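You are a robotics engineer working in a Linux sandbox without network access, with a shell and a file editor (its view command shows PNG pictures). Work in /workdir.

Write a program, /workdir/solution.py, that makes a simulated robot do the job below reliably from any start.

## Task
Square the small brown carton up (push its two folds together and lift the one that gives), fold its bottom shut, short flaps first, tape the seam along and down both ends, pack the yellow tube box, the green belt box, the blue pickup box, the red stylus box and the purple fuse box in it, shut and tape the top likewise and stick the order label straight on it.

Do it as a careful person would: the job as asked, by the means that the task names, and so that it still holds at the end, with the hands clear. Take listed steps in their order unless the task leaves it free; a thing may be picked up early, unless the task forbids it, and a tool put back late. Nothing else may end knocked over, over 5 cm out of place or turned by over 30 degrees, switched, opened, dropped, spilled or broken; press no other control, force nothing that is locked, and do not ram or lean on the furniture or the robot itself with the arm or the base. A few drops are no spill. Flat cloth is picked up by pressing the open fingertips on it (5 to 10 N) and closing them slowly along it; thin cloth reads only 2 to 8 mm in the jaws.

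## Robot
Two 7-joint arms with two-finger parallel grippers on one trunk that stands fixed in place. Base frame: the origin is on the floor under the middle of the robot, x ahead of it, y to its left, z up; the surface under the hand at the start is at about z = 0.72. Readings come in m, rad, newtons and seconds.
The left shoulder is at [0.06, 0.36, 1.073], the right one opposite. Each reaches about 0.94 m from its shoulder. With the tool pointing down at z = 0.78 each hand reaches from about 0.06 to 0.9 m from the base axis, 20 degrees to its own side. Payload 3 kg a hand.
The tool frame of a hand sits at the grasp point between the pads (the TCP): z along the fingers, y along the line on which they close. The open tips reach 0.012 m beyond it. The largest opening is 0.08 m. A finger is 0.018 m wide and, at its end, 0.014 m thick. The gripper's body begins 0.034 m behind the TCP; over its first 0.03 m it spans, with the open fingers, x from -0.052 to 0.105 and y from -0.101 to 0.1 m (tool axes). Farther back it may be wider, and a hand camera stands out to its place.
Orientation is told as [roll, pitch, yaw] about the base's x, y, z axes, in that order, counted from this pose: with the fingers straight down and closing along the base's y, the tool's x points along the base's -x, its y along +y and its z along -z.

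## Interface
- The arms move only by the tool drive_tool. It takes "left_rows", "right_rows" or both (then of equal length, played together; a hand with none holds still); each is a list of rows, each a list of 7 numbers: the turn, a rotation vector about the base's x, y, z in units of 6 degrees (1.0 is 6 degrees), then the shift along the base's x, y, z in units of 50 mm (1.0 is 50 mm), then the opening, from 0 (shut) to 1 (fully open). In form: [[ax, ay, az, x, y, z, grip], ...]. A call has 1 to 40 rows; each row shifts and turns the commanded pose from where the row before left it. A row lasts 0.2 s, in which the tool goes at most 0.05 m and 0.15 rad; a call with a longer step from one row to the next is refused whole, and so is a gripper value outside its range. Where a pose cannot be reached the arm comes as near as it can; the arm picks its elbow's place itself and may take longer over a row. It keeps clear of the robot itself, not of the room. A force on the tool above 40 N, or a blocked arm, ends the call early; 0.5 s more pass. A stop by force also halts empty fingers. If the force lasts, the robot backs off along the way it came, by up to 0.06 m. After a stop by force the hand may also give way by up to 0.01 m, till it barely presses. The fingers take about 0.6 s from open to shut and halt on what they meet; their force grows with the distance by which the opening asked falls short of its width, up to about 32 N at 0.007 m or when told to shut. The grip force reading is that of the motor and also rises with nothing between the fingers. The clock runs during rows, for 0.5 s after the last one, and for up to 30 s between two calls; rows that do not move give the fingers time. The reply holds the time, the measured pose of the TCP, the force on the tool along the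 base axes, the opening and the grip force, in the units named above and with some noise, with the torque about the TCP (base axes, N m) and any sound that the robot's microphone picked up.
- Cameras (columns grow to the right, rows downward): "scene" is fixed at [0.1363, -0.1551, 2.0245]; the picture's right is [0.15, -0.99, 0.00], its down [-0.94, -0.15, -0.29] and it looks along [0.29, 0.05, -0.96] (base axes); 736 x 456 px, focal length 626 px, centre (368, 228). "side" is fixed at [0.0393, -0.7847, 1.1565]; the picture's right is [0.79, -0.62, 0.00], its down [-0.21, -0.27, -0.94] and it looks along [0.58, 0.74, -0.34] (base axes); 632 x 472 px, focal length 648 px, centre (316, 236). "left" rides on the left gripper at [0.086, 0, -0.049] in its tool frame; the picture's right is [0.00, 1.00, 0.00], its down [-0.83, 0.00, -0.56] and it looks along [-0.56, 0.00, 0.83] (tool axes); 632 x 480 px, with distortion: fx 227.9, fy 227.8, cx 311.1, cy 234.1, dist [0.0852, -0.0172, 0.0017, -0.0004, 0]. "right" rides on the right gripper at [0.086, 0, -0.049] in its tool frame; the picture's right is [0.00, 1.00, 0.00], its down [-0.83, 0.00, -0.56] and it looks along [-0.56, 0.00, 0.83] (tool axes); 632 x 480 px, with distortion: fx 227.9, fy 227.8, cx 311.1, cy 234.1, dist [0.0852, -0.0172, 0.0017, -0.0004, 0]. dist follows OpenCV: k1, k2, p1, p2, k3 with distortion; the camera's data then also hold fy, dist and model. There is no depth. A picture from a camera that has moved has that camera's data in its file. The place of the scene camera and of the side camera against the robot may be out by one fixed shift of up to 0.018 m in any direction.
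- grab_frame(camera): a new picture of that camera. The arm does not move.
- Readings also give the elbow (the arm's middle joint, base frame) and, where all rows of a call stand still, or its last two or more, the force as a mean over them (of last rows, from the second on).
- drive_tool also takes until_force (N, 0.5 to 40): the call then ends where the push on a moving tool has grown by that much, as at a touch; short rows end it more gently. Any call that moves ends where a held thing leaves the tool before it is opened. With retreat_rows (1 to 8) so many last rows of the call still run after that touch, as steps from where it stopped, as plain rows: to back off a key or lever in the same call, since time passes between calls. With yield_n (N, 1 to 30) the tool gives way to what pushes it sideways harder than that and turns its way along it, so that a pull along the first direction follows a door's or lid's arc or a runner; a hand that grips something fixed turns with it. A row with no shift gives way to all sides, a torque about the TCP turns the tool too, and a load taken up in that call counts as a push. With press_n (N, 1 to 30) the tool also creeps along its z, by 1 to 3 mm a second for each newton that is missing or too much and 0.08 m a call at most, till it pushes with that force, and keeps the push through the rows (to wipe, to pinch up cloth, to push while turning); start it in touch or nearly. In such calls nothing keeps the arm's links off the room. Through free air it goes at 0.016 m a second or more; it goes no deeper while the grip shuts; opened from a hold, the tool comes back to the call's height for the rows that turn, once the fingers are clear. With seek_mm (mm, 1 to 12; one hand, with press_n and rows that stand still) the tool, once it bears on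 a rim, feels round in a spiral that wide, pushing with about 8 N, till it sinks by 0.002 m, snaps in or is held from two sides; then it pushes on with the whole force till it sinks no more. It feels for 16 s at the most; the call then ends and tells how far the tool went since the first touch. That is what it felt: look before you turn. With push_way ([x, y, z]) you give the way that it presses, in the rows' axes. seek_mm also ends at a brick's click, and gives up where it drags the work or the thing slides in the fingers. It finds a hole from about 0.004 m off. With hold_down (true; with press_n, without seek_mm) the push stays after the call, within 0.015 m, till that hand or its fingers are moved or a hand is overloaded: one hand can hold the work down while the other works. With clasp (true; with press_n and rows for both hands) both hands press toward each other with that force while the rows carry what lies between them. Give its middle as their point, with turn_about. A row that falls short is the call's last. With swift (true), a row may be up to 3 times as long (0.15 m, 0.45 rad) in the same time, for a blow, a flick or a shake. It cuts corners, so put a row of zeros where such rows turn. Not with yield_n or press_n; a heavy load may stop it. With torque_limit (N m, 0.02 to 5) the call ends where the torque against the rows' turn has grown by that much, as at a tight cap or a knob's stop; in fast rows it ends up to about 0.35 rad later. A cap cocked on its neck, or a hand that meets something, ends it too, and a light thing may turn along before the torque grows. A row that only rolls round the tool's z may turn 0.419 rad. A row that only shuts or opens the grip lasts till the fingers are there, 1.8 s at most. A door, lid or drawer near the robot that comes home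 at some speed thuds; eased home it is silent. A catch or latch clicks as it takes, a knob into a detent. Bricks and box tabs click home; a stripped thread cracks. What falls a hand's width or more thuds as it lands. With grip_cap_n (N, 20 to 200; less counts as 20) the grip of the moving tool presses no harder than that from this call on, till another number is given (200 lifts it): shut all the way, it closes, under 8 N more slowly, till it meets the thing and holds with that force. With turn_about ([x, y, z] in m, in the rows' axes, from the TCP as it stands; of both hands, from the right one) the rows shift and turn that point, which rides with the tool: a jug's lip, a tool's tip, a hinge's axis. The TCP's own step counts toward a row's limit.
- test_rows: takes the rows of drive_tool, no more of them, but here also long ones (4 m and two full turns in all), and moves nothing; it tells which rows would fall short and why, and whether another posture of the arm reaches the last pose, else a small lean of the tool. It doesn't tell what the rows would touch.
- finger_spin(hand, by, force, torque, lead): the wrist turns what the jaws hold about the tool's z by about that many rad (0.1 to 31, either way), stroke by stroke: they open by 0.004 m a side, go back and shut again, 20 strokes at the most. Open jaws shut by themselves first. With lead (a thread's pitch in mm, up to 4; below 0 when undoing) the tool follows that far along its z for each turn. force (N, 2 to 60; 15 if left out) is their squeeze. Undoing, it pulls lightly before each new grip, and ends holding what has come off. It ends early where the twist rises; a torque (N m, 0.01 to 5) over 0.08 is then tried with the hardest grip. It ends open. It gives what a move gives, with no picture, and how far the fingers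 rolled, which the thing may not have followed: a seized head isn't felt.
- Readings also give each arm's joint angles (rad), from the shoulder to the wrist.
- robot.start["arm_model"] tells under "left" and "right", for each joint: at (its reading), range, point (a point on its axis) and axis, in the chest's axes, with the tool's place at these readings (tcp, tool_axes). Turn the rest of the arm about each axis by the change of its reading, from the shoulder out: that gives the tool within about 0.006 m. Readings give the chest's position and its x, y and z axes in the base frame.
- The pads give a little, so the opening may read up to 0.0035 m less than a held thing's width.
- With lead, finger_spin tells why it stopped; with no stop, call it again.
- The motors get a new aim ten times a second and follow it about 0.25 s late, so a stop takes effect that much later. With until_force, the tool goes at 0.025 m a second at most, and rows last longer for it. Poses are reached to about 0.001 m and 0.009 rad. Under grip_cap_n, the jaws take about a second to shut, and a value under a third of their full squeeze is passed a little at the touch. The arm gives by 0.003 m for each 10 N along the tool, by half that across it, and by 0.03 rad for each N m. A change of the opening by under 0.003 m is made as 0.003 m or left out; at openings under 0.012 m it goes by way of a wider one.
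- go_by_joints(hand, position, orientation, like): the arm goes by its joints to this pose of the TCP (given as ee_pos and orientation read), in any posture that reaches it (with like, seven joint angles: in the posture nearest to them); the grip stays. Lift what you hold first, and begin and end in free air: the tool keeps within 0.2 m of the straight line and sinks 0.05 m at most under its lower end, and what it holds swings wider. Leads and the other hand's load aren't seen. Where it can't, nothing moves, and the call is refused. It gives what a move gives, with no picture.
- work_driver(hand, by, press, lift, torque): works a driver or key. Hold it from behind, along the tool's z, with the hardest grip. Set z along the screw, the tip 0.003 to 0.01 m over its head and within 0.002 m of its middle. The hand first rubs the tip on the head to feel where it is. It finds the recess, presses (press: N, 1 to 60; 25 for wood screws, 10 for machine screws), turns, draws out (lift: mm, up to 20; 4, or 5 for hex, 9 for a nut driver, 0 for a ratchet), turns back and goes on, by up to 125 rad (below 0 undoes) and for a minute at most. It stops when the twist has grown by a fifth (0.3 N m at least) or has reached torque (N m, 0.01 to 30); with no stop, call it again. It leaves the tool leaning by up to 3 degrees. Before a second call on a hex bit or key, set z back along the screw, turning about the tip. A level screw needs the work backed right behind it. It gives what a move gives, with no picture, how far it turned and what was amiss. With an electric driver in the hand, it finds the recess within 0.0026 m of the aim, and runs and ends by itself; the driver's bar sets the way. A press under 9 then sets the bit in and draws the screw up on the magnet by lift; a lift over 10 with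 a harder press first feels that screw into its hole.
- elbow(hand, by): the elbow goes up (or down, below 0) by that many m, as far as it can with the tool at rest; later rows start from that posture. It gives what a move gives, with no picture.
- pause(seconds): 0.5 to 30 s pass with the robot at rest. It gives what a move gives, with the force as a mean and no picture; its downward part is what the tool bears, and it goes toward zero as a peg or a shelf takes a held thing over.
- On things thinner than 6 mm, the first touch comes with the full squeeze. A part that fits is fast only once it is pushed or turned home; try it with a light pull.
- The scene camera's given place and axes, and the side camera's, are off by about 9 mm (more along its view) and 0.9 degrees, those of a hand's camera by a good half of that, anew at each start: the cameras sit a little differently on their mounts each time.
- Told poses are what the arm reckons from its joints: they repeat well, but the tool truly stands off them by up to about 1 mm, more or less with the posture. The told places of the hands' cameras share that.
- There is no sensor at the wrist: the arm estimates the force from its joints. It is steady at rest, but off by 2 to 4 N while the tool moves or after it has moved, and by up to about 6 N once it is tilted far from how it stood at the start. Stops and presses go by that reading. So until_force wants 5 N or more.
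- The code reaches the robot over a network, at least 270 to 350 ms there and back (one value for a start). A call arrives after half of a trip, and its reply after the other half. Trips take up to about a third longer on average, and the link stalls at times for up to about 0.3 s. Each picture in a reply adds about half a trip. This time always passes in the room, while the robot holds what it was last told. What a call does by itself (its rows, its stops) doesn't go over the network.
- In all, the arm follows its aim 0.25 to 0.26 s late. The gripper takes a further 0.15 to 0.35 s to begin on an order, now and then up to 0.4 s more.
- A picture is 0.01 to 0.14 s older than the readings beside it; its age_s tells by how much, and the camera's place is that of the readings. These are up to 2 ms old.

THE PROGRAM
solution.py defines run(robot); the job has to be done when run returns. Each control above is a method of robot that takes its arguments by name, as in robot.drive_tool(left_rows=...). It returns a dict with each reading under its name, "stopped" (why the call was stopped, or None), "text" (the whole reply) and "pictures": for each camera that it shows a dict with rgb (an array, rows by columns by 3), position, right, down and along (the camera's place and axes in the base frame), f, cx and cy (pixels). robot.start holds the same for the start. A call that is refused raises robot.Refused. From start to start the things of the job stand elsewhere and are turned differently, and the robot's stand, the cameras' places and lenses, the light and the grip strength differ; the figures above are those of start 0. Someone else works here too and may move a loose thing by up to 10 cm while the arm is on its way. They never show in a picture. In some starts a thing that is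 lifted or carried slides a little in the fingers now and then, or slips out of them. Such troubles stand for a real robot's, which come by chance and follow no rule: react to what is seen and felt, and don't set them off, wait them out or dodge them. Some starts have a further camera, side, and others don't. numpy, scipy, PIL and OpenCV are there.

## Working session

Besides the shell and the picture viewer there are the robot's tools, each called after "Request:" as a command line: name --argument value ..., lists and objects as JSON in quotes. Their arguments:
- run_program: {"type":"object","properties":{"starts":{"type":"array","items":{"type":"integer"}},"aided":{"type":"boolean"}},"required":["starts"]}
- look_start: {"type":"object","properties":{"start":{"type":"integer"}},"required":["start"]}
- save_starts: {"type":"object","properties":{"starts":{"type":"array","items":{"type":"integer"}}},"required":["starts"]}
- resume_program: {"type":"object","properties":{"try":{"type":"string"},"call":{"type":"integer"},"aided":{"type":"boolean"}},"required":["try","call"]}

Start 0 reads:
t: 0.0
left_ee_pos: [0.6164, 0.167, 1.0445]
left_orientation: [0.0, -0.002, 0.0]
left_wrist_force: [-0.2, -0.1, -0.1]
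left_ft_torque: [0.01, -0.02, 0.0]
left_gripper_width: 0.08
left_grasp_force: 0.0
left_joint angles: [0.211, 0.147, 0.129, 1.953, -0.023, 1.042, 0.349]
left_elbow: [0.1821, 0.3228, 1.374]
right_ee_pos: [0.5619, -0.2437, 0.9719]
right_orientation: [0.0, 0.0, 0.0]
right_wrist_force: [0.0, 0.0, 0.0]
right_ft_torque: [0.01, -0.01, 0.0]
right_gripper_width: 0.08
right_grasp_force: 0.1
right_joint angles: [0.141, 0.035, 0.086, 2.304, -0.003, 0.803, 0.23]
right_elbow: [0.151, -0.3398, 1.3861]
chest position: [-0.0001, -0.0, 1.0731]
chest axes: [[1.0, 0.0, 0.0], [0.0, 1.0, 0.0], [0.0, 0.0, 1.0]]
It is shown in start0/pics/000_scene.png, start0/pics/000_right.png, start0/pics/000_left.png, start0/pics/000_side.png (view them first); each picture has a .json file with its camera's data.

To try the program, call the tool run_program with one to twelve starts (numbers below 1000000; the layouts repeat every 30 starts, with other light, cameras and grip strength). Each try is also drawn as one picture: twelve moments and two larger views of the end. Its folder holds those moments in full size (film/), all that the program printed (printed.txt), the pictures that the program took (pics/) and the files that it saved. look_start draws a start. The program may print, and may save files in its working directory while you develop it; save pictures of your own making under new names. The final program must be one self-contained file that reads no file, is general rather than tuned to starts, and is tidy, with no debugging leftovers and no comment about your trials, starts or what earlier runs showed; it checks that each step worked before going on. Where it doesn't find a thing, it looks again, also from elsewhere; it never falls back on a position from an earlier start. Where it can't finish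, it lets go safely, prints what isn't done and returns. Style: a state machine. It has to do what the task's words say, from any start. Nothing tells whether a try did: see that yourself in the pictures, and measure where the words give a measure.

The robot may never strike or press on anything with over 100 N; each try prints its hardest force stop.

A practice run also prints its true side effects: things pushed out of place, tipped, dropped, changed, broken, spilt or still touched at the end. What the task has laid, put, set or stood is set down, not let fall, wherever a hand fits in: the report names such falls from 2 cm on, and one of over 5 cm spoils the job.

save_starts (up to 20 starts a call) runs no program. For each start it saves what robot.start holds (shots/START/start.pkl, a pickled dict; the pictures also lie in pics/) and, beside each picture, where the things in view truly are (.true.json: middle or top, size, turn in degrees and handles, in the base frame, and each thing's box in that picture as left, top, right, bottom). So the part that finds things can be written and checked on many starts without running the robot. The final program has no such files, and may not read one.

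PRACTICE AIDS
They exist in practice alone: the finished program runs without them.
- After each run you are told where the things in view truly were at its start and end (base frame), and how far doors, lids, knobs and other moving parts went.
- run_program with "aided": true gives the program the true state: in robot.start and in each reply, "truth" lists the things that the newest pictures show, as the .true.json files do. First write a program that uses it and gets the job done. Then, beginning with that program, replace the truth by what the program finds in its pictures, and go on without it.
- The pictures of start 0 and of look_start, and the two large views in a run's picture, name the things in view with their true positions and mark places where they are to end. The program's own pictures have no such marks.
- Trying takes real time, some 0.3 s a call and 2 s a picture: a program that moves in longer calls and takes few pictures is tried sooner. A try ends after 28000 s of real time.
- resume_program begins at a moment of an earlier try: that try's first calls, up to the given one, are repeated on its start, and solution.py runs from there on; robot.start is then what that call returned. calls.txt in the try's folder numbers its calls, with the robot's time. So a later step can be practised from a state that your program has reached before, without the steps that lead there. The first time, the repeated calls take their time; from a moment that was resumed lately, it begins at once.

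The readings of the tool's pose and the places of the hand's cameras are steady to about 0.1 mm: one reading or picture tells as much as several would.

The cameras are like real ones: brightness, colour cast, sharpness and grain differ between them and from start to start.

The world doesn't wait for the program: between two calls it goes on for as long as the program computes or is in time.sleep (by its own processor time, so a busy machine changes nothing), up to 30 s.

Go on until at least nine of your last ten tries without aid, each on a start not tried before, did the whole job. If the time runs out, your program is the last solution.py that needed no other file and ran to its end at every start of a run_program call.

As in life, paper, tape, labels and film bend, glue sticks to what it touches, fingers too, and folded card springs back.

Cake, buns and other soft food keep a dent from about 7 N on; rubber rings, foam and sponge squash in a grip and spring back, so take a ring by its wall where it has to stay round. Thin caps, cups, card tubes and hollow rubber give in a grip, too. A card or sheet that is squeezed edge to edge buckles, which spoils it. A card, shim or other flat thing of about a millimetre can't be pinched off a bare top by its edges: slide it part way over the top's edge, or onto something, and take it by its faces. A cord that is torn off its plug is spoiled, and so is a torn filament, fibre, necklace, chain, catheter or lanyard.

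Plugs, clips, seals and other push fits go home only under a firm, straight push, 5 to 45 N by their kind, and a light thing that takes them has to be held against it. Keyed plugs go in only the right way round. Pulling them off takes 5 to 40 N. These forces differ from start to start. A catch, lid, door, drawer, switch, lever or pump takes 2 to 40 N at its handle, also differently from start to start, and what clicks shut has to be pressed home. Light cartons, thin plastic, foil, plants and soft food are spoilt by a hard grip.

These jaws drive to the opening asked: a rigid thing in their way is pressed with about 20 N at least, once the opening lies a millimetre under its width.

```bash
cd /workdir; ls -laR . | head -50; cat start0/pics/*.json; nproc; free -g; python3 -c "import cv2, scipy, numpy; print(cv2.__version__, scipy.__version__, numpy.__version__)"
```

```text
.:
total 16
drwxr-xr-x  4 agent agent 4096 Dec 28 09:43 .
drwxr-xr-x 22 root  root  4096 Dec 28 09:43 ..
drwxr-xr-x  2 agent agent 4096 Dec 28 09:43 pics
drwxr-xr-x  3 agent agent 4096 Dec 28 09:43 start0

./pics:
total 8
drwxr-xr-x 2 agent agent 4096 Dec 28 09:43 .
drwxr-xr-x 4 agent agent 4096 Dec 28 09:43 ..

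./start0:
total 12
drwxr-xr-x 3 agent agent 4096 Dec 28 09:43 .
drwxr-xr-x 4 agent agent 4096 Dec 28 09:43 ..
drwxr-xr-x 2 agent agent 4096 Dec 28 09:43 pics

./start0/pics:
total 1824
drwxr-xr-x 2 agent agent   4096 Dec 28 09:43 .
drwxr-xr-x 3 agent agent   4096 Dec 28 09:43 ..
-rw-r--r-- 1 agent agent    275 Jan  1  1970 000_left.json
-rw-r--r-- 1 agent agent 442319 Jan  1  1970 000_left.png
-rw-r--r-- 1 agent agent    277 Jan  1  1970 000_right.json
-rw-r--r-- 1 agent agent 374862 Jan  1  1970 000_right.png
-rw-r--r-- 1 agent agent    197 Jan  1  1970 000_scene.json
-rw-r--r-- 1 agent agent 544218 Jan  1  1970 000_scene.png
-rw-r--r-- 1 agent agent    196 Jan  1  1970 000_side.json
-rw-r--r-- 1 agent agent 476801 Jan  1  1970 000_side.png
{"position": [0.5307, 0.1665, 1.0928], "right": [0.0002, 1.0, -0.0005], "down": [0.8261, 0.0002, 0.5635], "along": [0.5635, -0.0006, -0.8261], "f": 227.9, "cx": 311.1, "cy": 234.1, "fy": 227.8, "dist": [0.0852, -0.0172, 0.0017, -0.0004, 0], "model": "radial", "age_s": 0.045}{"position": [0.4755, -0.2436, 1.0208], "right": [0.0008, 1.0, -0.0002], "down": [0.8262, -0.0006, 0.5633], "along": [0.5633, -0.0006, -0.8262], "f": 227.9, "cx": 311.1, "cy": 234.1, "fy": 227.8, "dist": [0.0852, -0.0172, 0.0017, -0.0004, 0], "model": "radial", "age_s": 0.051}{"position": [0.1363, -0.1551, 2.0245], "right": [0.154, -0.9881, 0.0], "down": [-0.9446, -0.1472, -0.2934], "along": [0.2899, 0.0452, -0.956], "f": 626.4, "cx": 368.0, "cy": 228.0, "age_s": 0.031}{"position": [0.0393, -0.7847, 1.1565], "right": [0.7876, -0.6161, 0.0], "down": [-0.208, -0.2658, -0.9413], "along": [0.58, 0.7414, -0.3375], "f": 648.4, "cx": 316.0, "cy": 236.0, "age_s": 0.025}2
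               total        used        free      shared  buff/cache   available
Mem:               3           0           3           0           0           3
Swap:              0           0           0
4.12.0 1.16.1 2.3.5
```

View /workdir/start0/pics/000_scene.png

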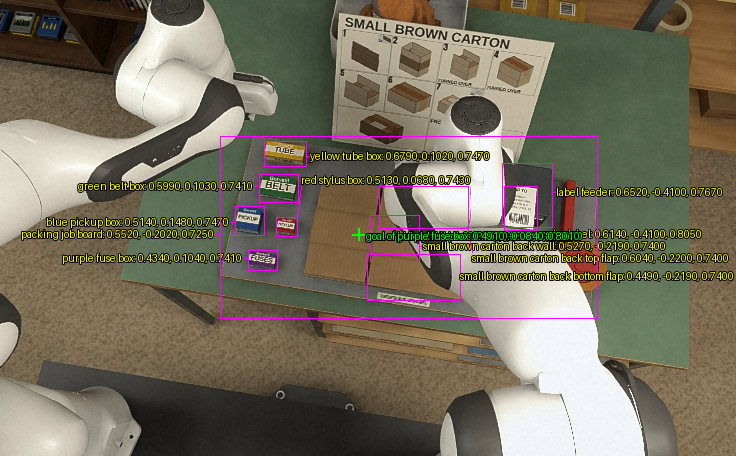

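View /workdir/start0/pics/000_right.png

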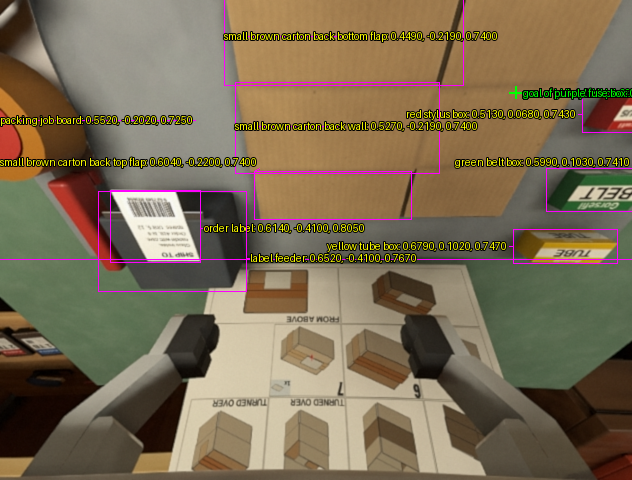

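View /workdir/start0/pics/000_left.png

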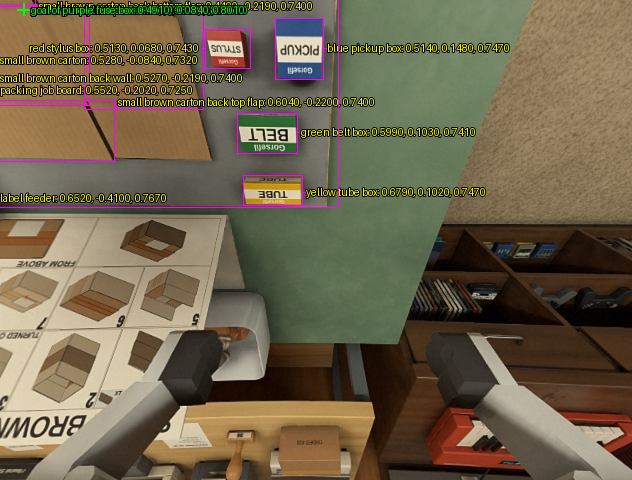

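View /workdir/start0/pics/000_side.png

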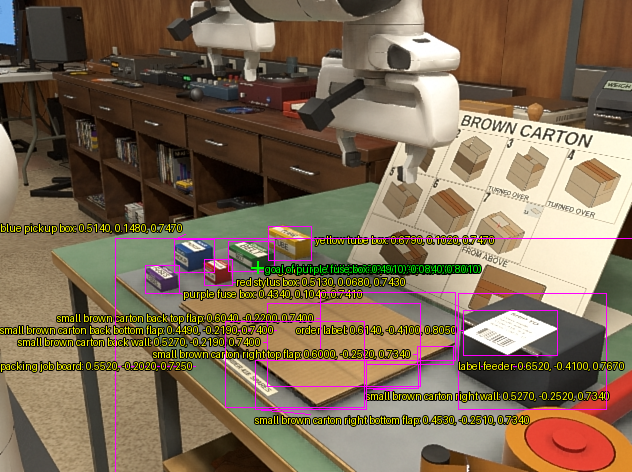

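Request:
save_starts --starts '[0,1,2,3,4,5,6,7,8,9,10,11,12,13,14,15,16,17,18,19]'

```text
shots/0: start.pkl, pics/000_scene.true.json, pics/000_right.true.json, pics/000_left.true.json, pics/000_side.true.json
shots/1: start.pkl, pics/000_scene.true.json, pics/000_right.true.json, pics/000_left.true.json, pics/000_side.true.json
shots/2: start.pkl, pics/000_scene.true.json, pics/000_right.true.json, pics/000_left.true.json, pics/000_side.true.json
shots/3: start.pkl, pics/000_scene.true.json, pics/000_right.true.json, pics/000_left.true.json, pics/000_side.true.json
shots/4: start.pkl, pics/000_scene.true.json, pics/000_right.true.json, pics/000_left.true.json, pics/000_side.true.json
shots/5: start.pkl, pics/000_scene.true.json, pics/000_right.true.json, pics/000_left.true.json, pics/000_side.true.json
shots/6: start.pkl, pics/000_scene.true.json, pics/000_right.true.json, pics/000_left.true.json, pics/000_side.true.json
shots/7: start.pkl, pics/000_scene.true.json, pics/000_right.true.json, pics/000_left.true.json, pics/000_side.true.json
shots/8: start.pkl, pics/000_scene.true.json, pics/000_right.true.json, pics/000_left.true.json, pics/000_side.true.json
shots/9: start.pkl, pics/000_scene.true.json, pics/000_right.true.json, pics/000_left.true.json, pics/000_side.true.json
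shots/10: start.pkl, pics/000_scene.true.json, pics/000_right.true.json, pics/000_left.true.json, pics/000_side.true.json
shots/11: start.pkl, pics/000_scene.true.json, pics/000_right.true.json, pics/000_left.true.json, pics/000_side.true.json
shots/12: start.pkl, pics/000_scene.true.json, pics/000_right.true.json, pics/000_left.true.json, pics/000_side.true.json
shots/13: start.pkl, pics/000_scene.true.json, pics/000_right.true.json, pics/000_left.true.json, pics/000_side.true.json
shots/14: start.pkl, pics/000_scene.true.json, pics/000_right.true.json, pics/000_left.true.json, pics/000_side.true.json
shots/15: start.pkl, pics/000_scene.true.json, pics/000_right.true.json, pics/000_left.true.json, pics/000_side.true.json
shots/16: start.pkl, pics/000_scene.true.json, pics/000_right.true.json, pics/000_left.true.json, pics/000_side.true.json
shots/17: start.pkl, pics/000_scene.true.json, pics/000_right.true.json, pics/000_left.true.json, pics/000_side.true.json
shots/18: start.pkl, pics/000_scene.true.json, pics/000_right.true.json, pics/000_left.true.json, pics/000_side.true.json
shots/19: start.pkl, pics/000_scene.true.json, pics/000_right.true.json, pics/000_left.true.json, pics/000_side.true.json
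```

Request:
save_starts --starts '[20,21,22,23,24,25,26,27,28,29]'

```text
shots/20: start.pkl, pics/000_scene.true.json, pics/000_right.true.json, pics/000_left.true.json, pics/000_side.true.json
shots/21: start.pkl, pics/000_scene.true.json, pics/000_right.true.json, pics/000_left.true.json, pics/000_side.true.json
shots/22: start.pkl, pics/000_scene.true.json, pics/000_right.true.json, pics/000_left.true.json, pics/000_side.true.json
shots/23: start.pkl, pics/000_scene.true.json, pics/000_right.true.json, pics/000_left.true.json, pics/000_side.true.json
shots/24: start.pkl, pics/000_scene.true.json, pics/000_right.true.json, pics/000_left.true.json, pics/000_side.true.json
shots/25: start.pkl, pics/000_scene.true.json, pics/000_right.true.json, pics/000_left.true.json, pics/000_side.true.json
shots/26: start.pkl, pics/000_scene.true.json, pics/000_right.true.json, pics/000_left.true.json, pics/000_side.true.json
shots/27: start.pkl, pics/000_scene.true.json, pics/000_right.true.json, pics/000_left.true.json, pics/000_side.true.json
shots/28: start.pkl, pics/000_scene.true.json, pics/000_right.true.json, pics/000_left.true.json, pics/000_side.true.json
shots/29: start.pkl, pics/000_scene.true.json, pics/000_right.true.json, pics/000_left.true.json, pics/000_side.true.json
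```

```bash
cd /workdir; ls shots/0 shots/0/pics; for c in scene right left side; do echo $c; cat shots/0/pics/000_$c.true.json; echo; done; python3 -c "
import pickle
d=pickle.load(open('shots/0/start.pkl','rb'))
for k,v in d.items():
    if k=='pictures':
        for c,p in v.items(): print(c,{a:(b if a!='rgb' else b.shape) for a,b in p.items()})
    else: print(k,repr(v))
"
```

```text
shots/0:
pics
start.pkl

shots/0/pics:
000_left.json
000_left.png
000_left.true.json
000_right.json
000_right.png
000_right.true.json
000_scene.json
000_scene.png
000_scene.true.json
000_side.json
000_side.png
000_side.true.json
scene
{"time_s": 0.0, "things": [{"name": "small brown carton", "centre": [0.528, -0.084, 0.732], "size": [0.2, 0.086, 0.004], "yaw": -90.0, "tilt": 0, "foot_top_z": [0.73, 0.733]}, {"name": "yellow tube box", "centre": [0.679, 0.102, 0.747], "size": [0.085, 0.034, 0.034], "yaw": -90.0, "tilt": 0, "foot_top_z": [0.73, 0.764], "box": [264, 141, 306, 166]}, {"name": "small brown carton inside", "top": [0.491, -0.084, 0.801], "size": [0.188, 0.123], "yaw": -90.0}, {"name": "green belt box", "centre": [0.599, 0.103, 0.741], "size": [0.075, 0.045, 0.022], "yaw": -90.0, "tilt": 0, "foot_top_z": [0.73, 0.752], "box": [259, 174, 298, 202]}, {"name": "blue pickup box", "centre": [0.514, 0.148, 0.747], "size": [0.048, 0.048, 0.034], "yaw": -90.0, "tilt": 0, "foot_top_z": [0.73, 0.764], "box": [235, 206, 264, 235]}, {"name": "red stylus box", "centre": [0.513, 0.068, 0.743], "size": [0.036, 0.03, 0.026], "yaw": -90.0, "tilt": 0, "foot_top_z": [0.73, 0.756], "box": [276, 217, 297, 236]}, {"name": "purple fuse box", "centre": [0.434, 0.104, 0.741], "size": [0.055, 0.03, 0.022], "yaw": -90.0, "tilt": 0, "foot_top_z": [0.73, 0.752], "box": [248, 250, 277, 270]}, {"name": "order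 label", "centre": [0.614, -0.41, 0.805], "size": [0.06, 0.09, 0.0], "yaw": -90.0, "tilt": 0, "foot_top_z": [0.804, 0.806], "box": [504, 186, 537, 230]}, {"name": "small brown carton back wall", "centre": [0.527, -0.219, 0.74], "moves": "turns", "axis": [-1.0, 0.01, 0.0], "pivot": [0.526, -0.319, 0.738], "now": 178.0, "shut_open": [90.0, 0.0], "box": [370, 215, 419, 261]}, {"name": "small brown carton back top flap", "centre": [0.604, -0.22, 0.74], "handles": [[0.63, -0.22, 0.74]], "moves": "turns", "axis": [0.01, 1.0, 0.0], "pivot": [0.57, -0.219, 0.74], "now": 0.0, "shut_open": [90.0, 0.0], "box": [379, 186, 468, 228]}, {"name": "small brown carton right wall", "centre": [0.527, -0.252, 0.734], "moves": "turns", "axis": [-1.0, 0.01, 0.0], "pivot": [0.527, -0.184, 0.733], "now": 2.0, "shut_open": [90.0, 0.0]}, {"name": "small brown carton right top flap", "centre": [0.6, -0.252, 0.734], "handles": [[0.626, -0.252, 0.734]], "moves": "turns", "axis": [-0.01, -1.0, 0.03], "pivot": [0.566, -0.252, 0.734], "now": -0.0, "shut_open": [90.0, 0.0]}, {"name": "packing job board", "centre": [0.552, -0.202, 0.725], "size": [0.78, 0.33, 0.01], "yaw": -90.0, "tilt": 0, "foot_top_z": [0.72, 0.73], "box": [220, 136, 597, 318]}, {"name": "small brown carton back bottom flap", "centre": [0.449, -0.219, 0.74], "handles": [[0.423, -0.251, 0.74]], "moves": "turns", "axis": [-0.01, -1.0, 0.0], "pivot": [0.484, -0.219, 0.74], "now": 0.0, "shut_open": [90.0, 0.0], "box": [367, 254, 460, 300]}, {"name": "small brown carton right bottom flap", "centre": [0.453, -0.251, 0.734], "handles": [[0.427, -0.23, 0.733]], "moves": "turns", "axis": [0.01, 1.0, -0.03], "pivot": [0.487, -0.252, 0.734], "now": -0.0, "shut_open": [90.0, 0.0]}, {"name": "label feeder", "centre": [0.652, -0.41, 0.767], "size": [0.12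, 0.118, 0.075], "yaw": -90.0, "tilt": 0, "foot_top_z": [0.73, 0.805], "box": [502, 163, 552, 227]}]}
right
{"time_s": 0.0, "things": [{"name": "small brown carton", "centre": [0.528, -0.084, 0.732], "size": [0.2, 0.086, 0.004], "yaw": -90.0, "tilt": 0, "foot_top_z": [0.73, 0.733]}, {"name": "yellow tube box", "centre": [0.679, 0.102, 0.747], "size": [0.085, 0.034, 0.034], "yaw": -90.0, "tilt": 0, "foot_top_z": [0.73, 0.764], "box": [513, 229, 617, 263]}, {"name": "small brown carton inside", "top": [0.491, -0.084, 0.801], "size": [0.188, 0.123], "yaw": -90.0}, {"name": "green belt box", "centre": [0.599, 0.103, 0.741], "size": [0.075, 0.045, 0.022], "yaw": -90.0, "tilt": 0, "foot_top_z": [0.73, 0.752], "box": [546, 168, 645, 211]}, {"name": "blue pickup box", "centre": [0.514, 0.148, 0.747], "size": [0.048, 0.048, 0.034], "yaw": -90.0, "tilt": 0, "foot_top_z": [0.73, 0.764]}, {"name": "red stylus box", "centre": [0.513, 0.068, 0.743], "size": [0.036, 0.03, 0.026], "yaw": -90.0, "tilt": 0, "foot_top_z": [0.73, 0.756], "box": [582, 92, 646, 132]}, {"name": "purple fuse box", "centre": [0.434, 0.104, 0.741], "size": [0.055, 0.03, 0.022], "yaw": -90.0, "tilt": 0, "foot_top_z": [0.73, 0.752]}, {"name": "order label", "centre": [0.614, -0.41, 0.805], "size": [0.06, 0.09, 0.0], "yaw": -90.0, "tilt": 0, "foot_top_z": [0.804, 0.806], "box": [110, 190, 200, 262]}, {"name": "small brown carton back wall", "centre": [0.527, -0.219, 0.74], "moves": "turns", "axis": [-1.0, 0.01, 0.0], "pivot": [0.526, -0.319, 0.738], "now": 178.0, "shut_open": [90.0, 0.0], "box": [235, 82, 439, 173]}, {"name": "small brown carton back top flap", "centre": [0.604, -0.22, 0.74], "handles": [[0.63, -0.22, 0.74]], "moves": "turns", "axis": [0.01, 1.0, 0.0], "pivot": [0.57, -0.219, 0.74], "now": 0.0, "shut_open":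 [90.0, 0.0], "box": [254, 171, 411, 219]}, {"name": "small brown carton right wall", "centre": [0.527, -0.252, 0.734], "moves": "turns", "axis": [-1.0, 0.01, 0.0], "pivot": [0.527, -0.184, 0.733], "now": 2.0, "shut_open": [90.0, 0.0]}, {"name": "small brown carton right top flap", "centre": [0.6, -0.252, 0.734], "handles": [[0.626, -0.252, 0.734]], "moves": "turns", "axis": [-0.01, -1.0, 0.03], "pivot": [0.566, -0.252, 0.734], "now": -0.0, "shut_open": [90.0, 0.0]}, {"name": "packing job board", "centre": [0.552, -0.202, 0.725], "size": [0.78, 0.33, 0.01], "yaw": -90.0, "tilt": 0, "foot_top_z": [0.72, 0.73], "box": [-24, -18, 645, 259]}, {"name": "small brown carton back bottom flap", "centre": [0.449, -0.219, 0.74], "handles": [[0.423, -0.251, 0.74]], "moves": "turns", "axis": [-0.01, -1.0, 0.0], "pivot": [0.484, -0.219, 0.74], "now": 0.0, "shut_open": [90.0, 0.0], "box": [224, -15, 463, 85]}, {"name": "small brown carton right bottom flap", "centre": [0.453, -0.251, 0.734], "handles": [[0.427, -0.23, 0.733]], "moves": "turns", "axis": [0.01, 1.0, -0.03], "pivot": [0.487, -0.252, 0.734], "now": -0.0, "shut_open": [90.0, 0.0]}, {"name": "label feeder", "centre": [0.652, -0.41, 0.767], "size": [0.12, 0.118, 0.075], "yaw": -90.0, "tilt": 0, "foot_top_z": [0.73, 0.805], "box": [98, 191, 246, 291]}]}
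left
{"time_s": 0.0, "things": [{"name": "small brown carton", "centre": [0.528, -0.084, 0.732], "size": [0.2, 0.086, 0.004], "yaw": -90.0, "tilt": 0, "foot_top_z": [0.73, 0.733], "box": [84, 8, 203, 109]}, {"name": "yellow tube box", "centre": [0.679, 0.102, 0.747], "size": [0.085, 0.034, 0.034], "yaw": -90.0, "tilt": 0, "foot_top_z": [0.73, 0.764], "box": [243, 175, 302, 205]}, {"name": "small brown carton inside", "top": [0.491, -0.084, 0.801], "size": [0.188, 0.123], "yaw": -90.0}, {"name": "green belt box", "centre": [0.599, 0.103, 0.741], "size": [0.075, 0.045, 0.022], "yaw": -90.0, "tilt": 0, "foot_top_z": [0.73, 0.752], "box": [237, 113, 297, 153]}, {"name": "blue pickup box", "centre": [0.514, 0.148, 0.747], "size": [0.048, 0.048, 0.034], "yaw": -90.0, "tilt": 0, "foot_top_z": [0.73, 0.764], "box": [275, 18, 323, 79]}, {"name": "red stylus box", "centre": [0.513, 0.068, 0.743], "size": [0.036, 0.03, 0.026], "yaw": -90.0, "tilt": 0, "foot_top_z": [0.73, 0.756], "box": [205, 29, 250, 68]}, {"name": "purple fuse box", "centre": [0.434, 0.104, 0.741], "size": [0.055, 0.03, 0.022], "yaw": -90.0, "tilt": 0, "foot_top_z": [0.73, 0.752]}, {"name": "order label", "centre": [0.614, -0.41, 0.805], "size": [0.06, 0.09, 0.0], "yaw": -90.0, "tilt": 0, "foot_top_z": [0.804, 0.806]}, {"name": "small brown carton back wall", "centre": [0.527, -0.219, 0.74], "moves": "turns", "axis": [-1.0, 0.01, 0.0], "pivot": [0.526, -0.319, 0.738], "now": 178.0, "shut_open": [90.0, 0.0], "box": [-25, 4, 89, 105]}, {"name": "small brown carton back top flap", "centre": [0.604, -0.22, 0.74], "handles": [[0.63, -0.22, 0.74]], "moves": "turns", "axis": [0.01, 1.0, 0.0], "pivot": [0.57, -0.219, 0.74], "now": 0.0, "shut_open": [90.0, 0.0], "box": [-24, 100, 114, 161]}, {"name": "small brown carton right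 wall", "centre": [0.527, -0.252, 0.734], "moves": "turns", "axis": [-1.0, 0.01, 0.0], "pivot": [0.527, -0.184, 0.733], "now": 2.0, "shut_open": [90.0, 0.0]}, {"name": "small brown carton right top flap", "centre": [0.6, -0.252, 0.734], "handles": [[0.626, -0.252, 0.734]], "moves": "turns", "axis": [-0.01, -1.0, 0.03], "pivot": [0.566, -0.252, 0.734], "now": -0.0, "shut_open": [90.0, 0.0]}, {"name": "packing job board", "centre": [0.552, -0.202, 0.725], "size": [0.78, 0.33, 0.01], "yaw": -90.0, "tilt": 0, "foot_top_z": [0.72, 0.73], "box": [-24, -18, 338, 207]}, {"name": "small brown carton back bottom flap", "centre": [0.449, -0.219, 0.74], "handles": [[0.423, -0.251, 0.74]], "moves": "turns", "axis": [-0.01, -1.0, 0.0], "pivot": [0.484, -0.219, 0.74], "now": 0.0, "shut_open": [90.0, 0.0], "box": [-25, -19, 35, 6]}, {"name": "small brown carton right bottom flap", "centre": [0.453, -0.251, 0.734], "handles": [[0.427, -0.23, 0.733]], "moves": "turns", "axis": [0.01, 1.0, -0.03], "pivot": [0.487, -0.252, 0.734], "now": -0.0, "shut_open": [90.0, 0.0]}, {"name": "label feeder", "centre": [0.652, -0.41, 0.767], "size": [0.12, 0.118, 0.075], "yaw": -90.0, "tilt": 0, "foot_top_z": [0.73, 0.805], "box": [-23, 191, -15, 204]}]}
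side
{"time_s": 0.0, "things": [{"name": "small brown carton", "centre": [0.528, -0.084, 0.732], "size": [0.2, 0.086, 0.004], "yaw": -90.0, "tilt": 0, "foot_top_z": [0.73, 0.733]}, {"name": "yellow tube box", "centre": [0.679, 0.102, 0.747], "size": [0.085, 0.034, 0.034], "yaw": -90.0, "tilt": 0, "foot_top_z": [0.73, 0.764], "box": [268, 226, 311, 260]}, {"name": "small brown carton inside", "top": [0.491, -0.084, 0.801], "size": [0.188, 0.123], "yaw": -90.0}, {"name": "green belt box", "centre": [0.599, 0.103, 0.741], "size": [0.075, 0.045, 0.022], "yaw": -90.0, "tilt": 0, "foot_top_z": [0.73, 0.752], "box": [228, 241, 274, 271]}, {"name": "blue pickup box", "centre": [0.514, 0.148, 0.747], "size": [0.048, 0.048, 0.034], "yaw": -90.0, "tilt": 0, "foot_top_z": [0.73, 0.764], "box": [174, 239, 214, 272]}, {"name": "red stylus box", "centre": [0.513, 0.068, 0.743], "size": [0.036, 0.03, 0.026], "yaw": -90.0, "tilt": 0, "foot_top_z": [0.73, 0.756], "box": [204, 259, 232, 285]}, {"name": "purple fuse box", "centre": [0.434, 0.104, 0.741], "size": [0.055, 0.03, 0.022], "yaw": -90.0, "tilt": 0, "foot_top_z": [0.73, 0.752], "box": [145, 265, 179, 293]}, {"name": "order label", "centre": [0.614, -0.41, 0.805], "size": [0.06, 0.09, 0.0], "yaw": -90.0, "tilt": 0, "foot_top_z": [0.804, 0.806], "box": [463, 310, 557, 355]}, {"name": "small brown carton back wall", "centre": [0.527, -0.219, 0.74], "moves": "turns", "axis": [-1.0, 0.01, 0.0], "pivot": [0.526, -0.319, 0.738], "now": 178.0, "shut_open": [90.0, 0.0], "box": [267, 303, 420, 386]}, {"name": "small brown carton back top flap", "centre": [0.604, -0.22, 0.74], "handles": [[0.63, -0.22, 0.74]], "moves": "turns", "axis": [0.01, 1.0, 0.0], "pivot": [0.57, -0.219, 0.74], "now": 0.0, "shut_open": [90.0, 0.0], "box": [320, 292, 455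, 360]}, {"name": "small brown carton right wall", "centre": [0.527, -0.252, 0.734], "moves": "turns", "axis": [-1.0, 0.01, 0.0], "pivot": [0.527, -0.184, 0.733], "now": 2.0, "shut_open": [90.0, 0.0], "box": [366, 364, 418, 388]}, {"name": "small brown carton right top flap", "centre": [0.6, -0.252, 0.734], "handles": [[0.626, -0.252, 0.734]], "moves": "turns", "axis": [-0.01, -1.0, 0.03], "pivot": [0.566, -0.252, 0.734], "now": -0.0, "shut_open": [90.0, 0.0], "box": [417, 346, 453, 364]}, {"name": "packing job board", "centre": [0.552, -0.202, 0.725], "size": [0.78, 0.33, 0.01], "yaw": -90.0, "tilt": 0, "foot_top_z": [0.72, 0.73], "box": [115, 238, 632, 472]}, {"name": "small brown carton back bottom flap", "centre": [0.449, -0.219, 0.74], "handles": [[0.423, -0.251, 0.74]], "moves": "turns", "axis": [-0.01, -1.0, 0.0], "pivot": [0.484, -0.219, 0.74], "now": 0.0, "shut_open": [90.0, 0.0], "box": [225, 321, 364, 407]}, {"name": "small brown carton right bottom flap", "centre": [0.453, -0.251, 0.734], "handles": [[0.427, -0.23, 0.733]], "moves": "turns", "axis": [0.01, 1.0, -0.03], "pivot": [0.487, -0.252, 0.734], "now": -0.0, "shut_open": [90.0, 0.0], "box": [255, 360, 366, 409]}, {"name": "label feeder", "centre": [0.652, -0.41, 0.767], "size": [0.12, 0.118, 0.075], "yaw": -90.0, "tilt": 0, "foot_top_z": [0.73, 0.805], "box": [458, 293, 606, 409]}]}
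stopped None
text 't: 0.0\nleft_ee_pos: [0.6164, 0.167, 1.0445]\nleft_orientation: [0.0, -0.002, 0.0]\nleft_wrist_force: [-0.2, -0.1, -0.1]\nleft_ft_torque: [0.01, -0.02, 0.0]\nleft_gripper_width: 0.08\nleft_grasp_force: 0.0\nleft_joint angles: [0.211, 0.147, 0.129, 1.953, -0.023, 1.042, 0.349]\nleft_elbow: [0.1821, 0.3228, 1.374]\nright_ee_pos: [0.5619, -0.2437, 0.9719]\nright_orientation: [0.0, 0.0, 0.0]\nright_wrist_force: [0.0, 0.0, 0.0]\nright_ft_torque: [0.01, -0.01, 0.0]\nright_gripper_width: 0.08\nright_grasp_force: 0.1\nright_joint angles: [0.141, 0.035, 0.086, 2.304, -0.003, 0.803, 0.23]\nright_elbow: [0.151, -0.3398, 1.3861]\nchest position: [-0.0001, -0.0, 1.0731]\nchest axes: [[1.0, 0.0, 0.0], [0.0, 1.0, 0.0], [0.0, 0.0, 1.0]]'
t 0.0
left_ee_pos [0.6164, 0.167, 1.0445]
left_orientation [0.0, -0.002, 0.0]
left_wrist_force [-0.2, -0.1, -0.1]
left_ft_torque [0.01, -0.02, 0.0]
left_gripper_width 0.08
left_grasp_force 0.0
left_joint angles [0.211, 0.147, 0.129, 1.953, -0.023, 1.042, 0.349]
left_elbow [0.1821, 0.3228, 1.374]
right_ee_pos [0.5619, -0.2437, 0.9719]
right_orientation [0.0, 0.0, 0.0]
right_wrist_force [0.0, 0.0, 0.0]
right_ft_torque [0.01, -0.01, 0.0]
right_gripper_width 0.08
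right_grasp_force 0.1
right_joint angles [0.141, 0.035, 0.086, 2.304, -0.003, 0.803, 0.23]
right_elbow [0.151, -0.3398, 1.3861]
chest position [-0.0001, -0.0, 1.0731]
chest axes [[1.0, 0.0, 0.0], [0.0, 1.0, 0.0], [0.0, 0.0, 1.0]]
scene {'position': array([ 0.1363, -0.1551,  2.0245]), 'right': array([ 0.154 , -0.9881,  0.    ]), 'down': array([-0.9446, -0.1472, -0.2934]), 'along': array([ 0.2899,  0.0452, -0.956 ]), 'f': 626.4, 'cx': 368.0, 'cy': 228.0, 'age_s': 0.031, 'rgb': (456, 736, 3)}
right {'position': array([ 0.4755, -0.2436,  1.0208]), 'right': array([ 8.e-04,  1.e+00, -2.e-04]), 'down': array([ 8.262e-01, -6.000e-04,  5.633e-01]), 'along': array([ 5.633e-01, -6.000e-04, -8.262e-01]), 'f': 227.9, 'cx': 311.1, 'cy': 234.1, 'fy': 227.8, 'dist': array([ 0.0852, -0.0172,  0.0017, -0.0004,  0.    ]), 'model': 'radial', 'age_s': 0.051, 'rgb': (480, 632, 3)}
left {'position': array([0.5307, 0.1665, 1.0928]), 'right': array([ 2.e-04,  1.e+00, -5.e-04]), 'down': array([8.261e-01, 2.000e-04, 5.635e-01]), 'along': array([ 5.635e-01, -6.000e-04, -8.261e-01]), 'f': 227.9, 'cx': 311.1, 'cy': 234.1, 'fy': 227.8, 'dist': array([ 0.0852, -0.0172,  0.0017, -0.0004,  0.    ]), 'model': 'radial', 'age_s': 0.045, 'rgb': (480, 632, 3)}
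side {'position': array([ 0.0393, -0.7847,  1.1565]), 'right': array([ 0.7876, -0.6161,  0.    ]), 'down': array([-0.208 , -0.2658, -0.9413]), 'along': array([ 0.58  ,  0.7414, -0.3375]), 'f': 648.4, 'cx': 316.0, 'cy': 236.0, 'age_s': 0.025, 'rgb': (472, 632, 3)}
arm_model {'left': {'at': [0.21066, 0.14713, 0.12881, 1.95337, -0.02234, 1.04144, 0.34976], 'range': [[-2.86234, 2.86234], [-1.72788, 1.72788], [-2.86234, 2.86234], [0.10472, 3.03687], [-2.86234, 2.86234], [-0.57596, 3.12414], [-3.64774, 2.07694]], 'point': [[0.06, 0.36, 0.0], [0.06, 0.36, 0.0], [0.1053, 0.3503, 0.3126], [0.1822, 0.323, 0.3006], [0.5335, 0.1971, 0.1782], [0.5335, 0.1971, 0.1782], [0.6163, 0.167, 0.0713]], 'axis': [[0.0, 0.0, -1.0], [0.2091, 0.9779, 0.0], [-0.1433, 0.0306, -0.9892], [0.3316, 0.9432, -0.0188], [-0.8115, 0.2953, 0.5042], [0.3422, 0.9396, 0.0005], [-0.001, -0.0002, 1.0]], 'slides': [False, False, False, False, False, False, False], 'tcp': [0.6164, 0.167, -0.0287], 'tool_axes': [[-1.0, -0.0004, -0.001], [-0.0004, 1.0, 0.0002], [0.001, 0.0002, -1.0]]}, 'right': {'at': [0.1419, 0.03438, 0.08587, 2.30366, -0.00349, 0.80285, 0.23038], 'range': [[-2.86234, 2.86234], [-1.72788, 1.72788], [-2.86234, 2.86234], [0.10472, 3.03687], [-2.86234, 2.86234], [-0.57596, 3.12414], [-3.64774, 2.07694]], 'point': [[0.06, -0.36, 0.0], [0.06, -0.36, 0.0], [0.0708, -0.3585, 0.3158], [0.1511, -0.3398, 0.313], [0.4761, -0.2639, 0.1059], [0.4761, -0.2639, 0.1059], [0.5618, -0.2438, -0.0011]], 'axis': [[0.0, 0.0, 1.0], [-0.1413, 0.99, 0.0], [0.0341, 0.0049, 0.9994], [-0.2257, 0.9742, 0.003], [0.7009, 0.1645, -0.6941], [-0.228, 0.9737, 0.0005], [0.0007, 0.0006, -1.0]], 'slides': [False, False, False, False, False, False, False], 'tcp': [0.5619, -0.2438, -0.1011], 'tool_axes': [[-1.0, 0.0004, -0.0007], [0.0004,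 1.0, 0.0006], [0.0007, 0.0006, -1.0]]}}
```

```bash
cd /workdir; mkdir -p v tools; cat > tools/mont.py <<'E'
import sys, cv2, numpy as np
def mont(files, out, cols=3, scale=1.0, labels=True):
    ims=[cv2.imread(f) if isinstance(f,str) else f for f in files]
    h=max(i.shape[0] for i in ims); w=max(i.shape[1] for i in ims)
    rows=(len(ims)+cols-1)//cols
    M=np.zeros((rows*h,cols*w,3),np.uint8)
    for k,i in enumerate(ims):
        i=i.copy()
        if labels and isinstance(files[k],str): cv2.putText(i,files[k][-40:],(5,15),0,0.5,(0,255,255),1)
        M[(k//cols)*h:(k//cols)*h+i.shape[0],(k%cols)*w:(k%cols)*w+i.shape[1]]=i
    if scale!=1: M=cv2.resize(M,None,fx=scale,fy=scale,interpolation=cv2.INTER_AREA if scale<1 else cv2.INTER_CUBIC)
    cv2.imwrite(out,M)
if __name__=='__main__':
    mont(sys.argv[4:],sys.argv[1],int(sys.argv[2]),float(sys.argv[3]))
E
python3 tools/mont.py v/a.png 3 0.8 $(for i in 0 1 2 3 4 5 6 7 8; do echo shots/$i/pics/000_scene.png; done)
python3 tools/mont.py v/b.png 3 0.8 $(for i in 0 1 2 3 4 5 6 7 8; do echo shots/$i/pics/000_side.png; done); ls shots/*/pics/000_side.png | wc -l
```

```text
30
```

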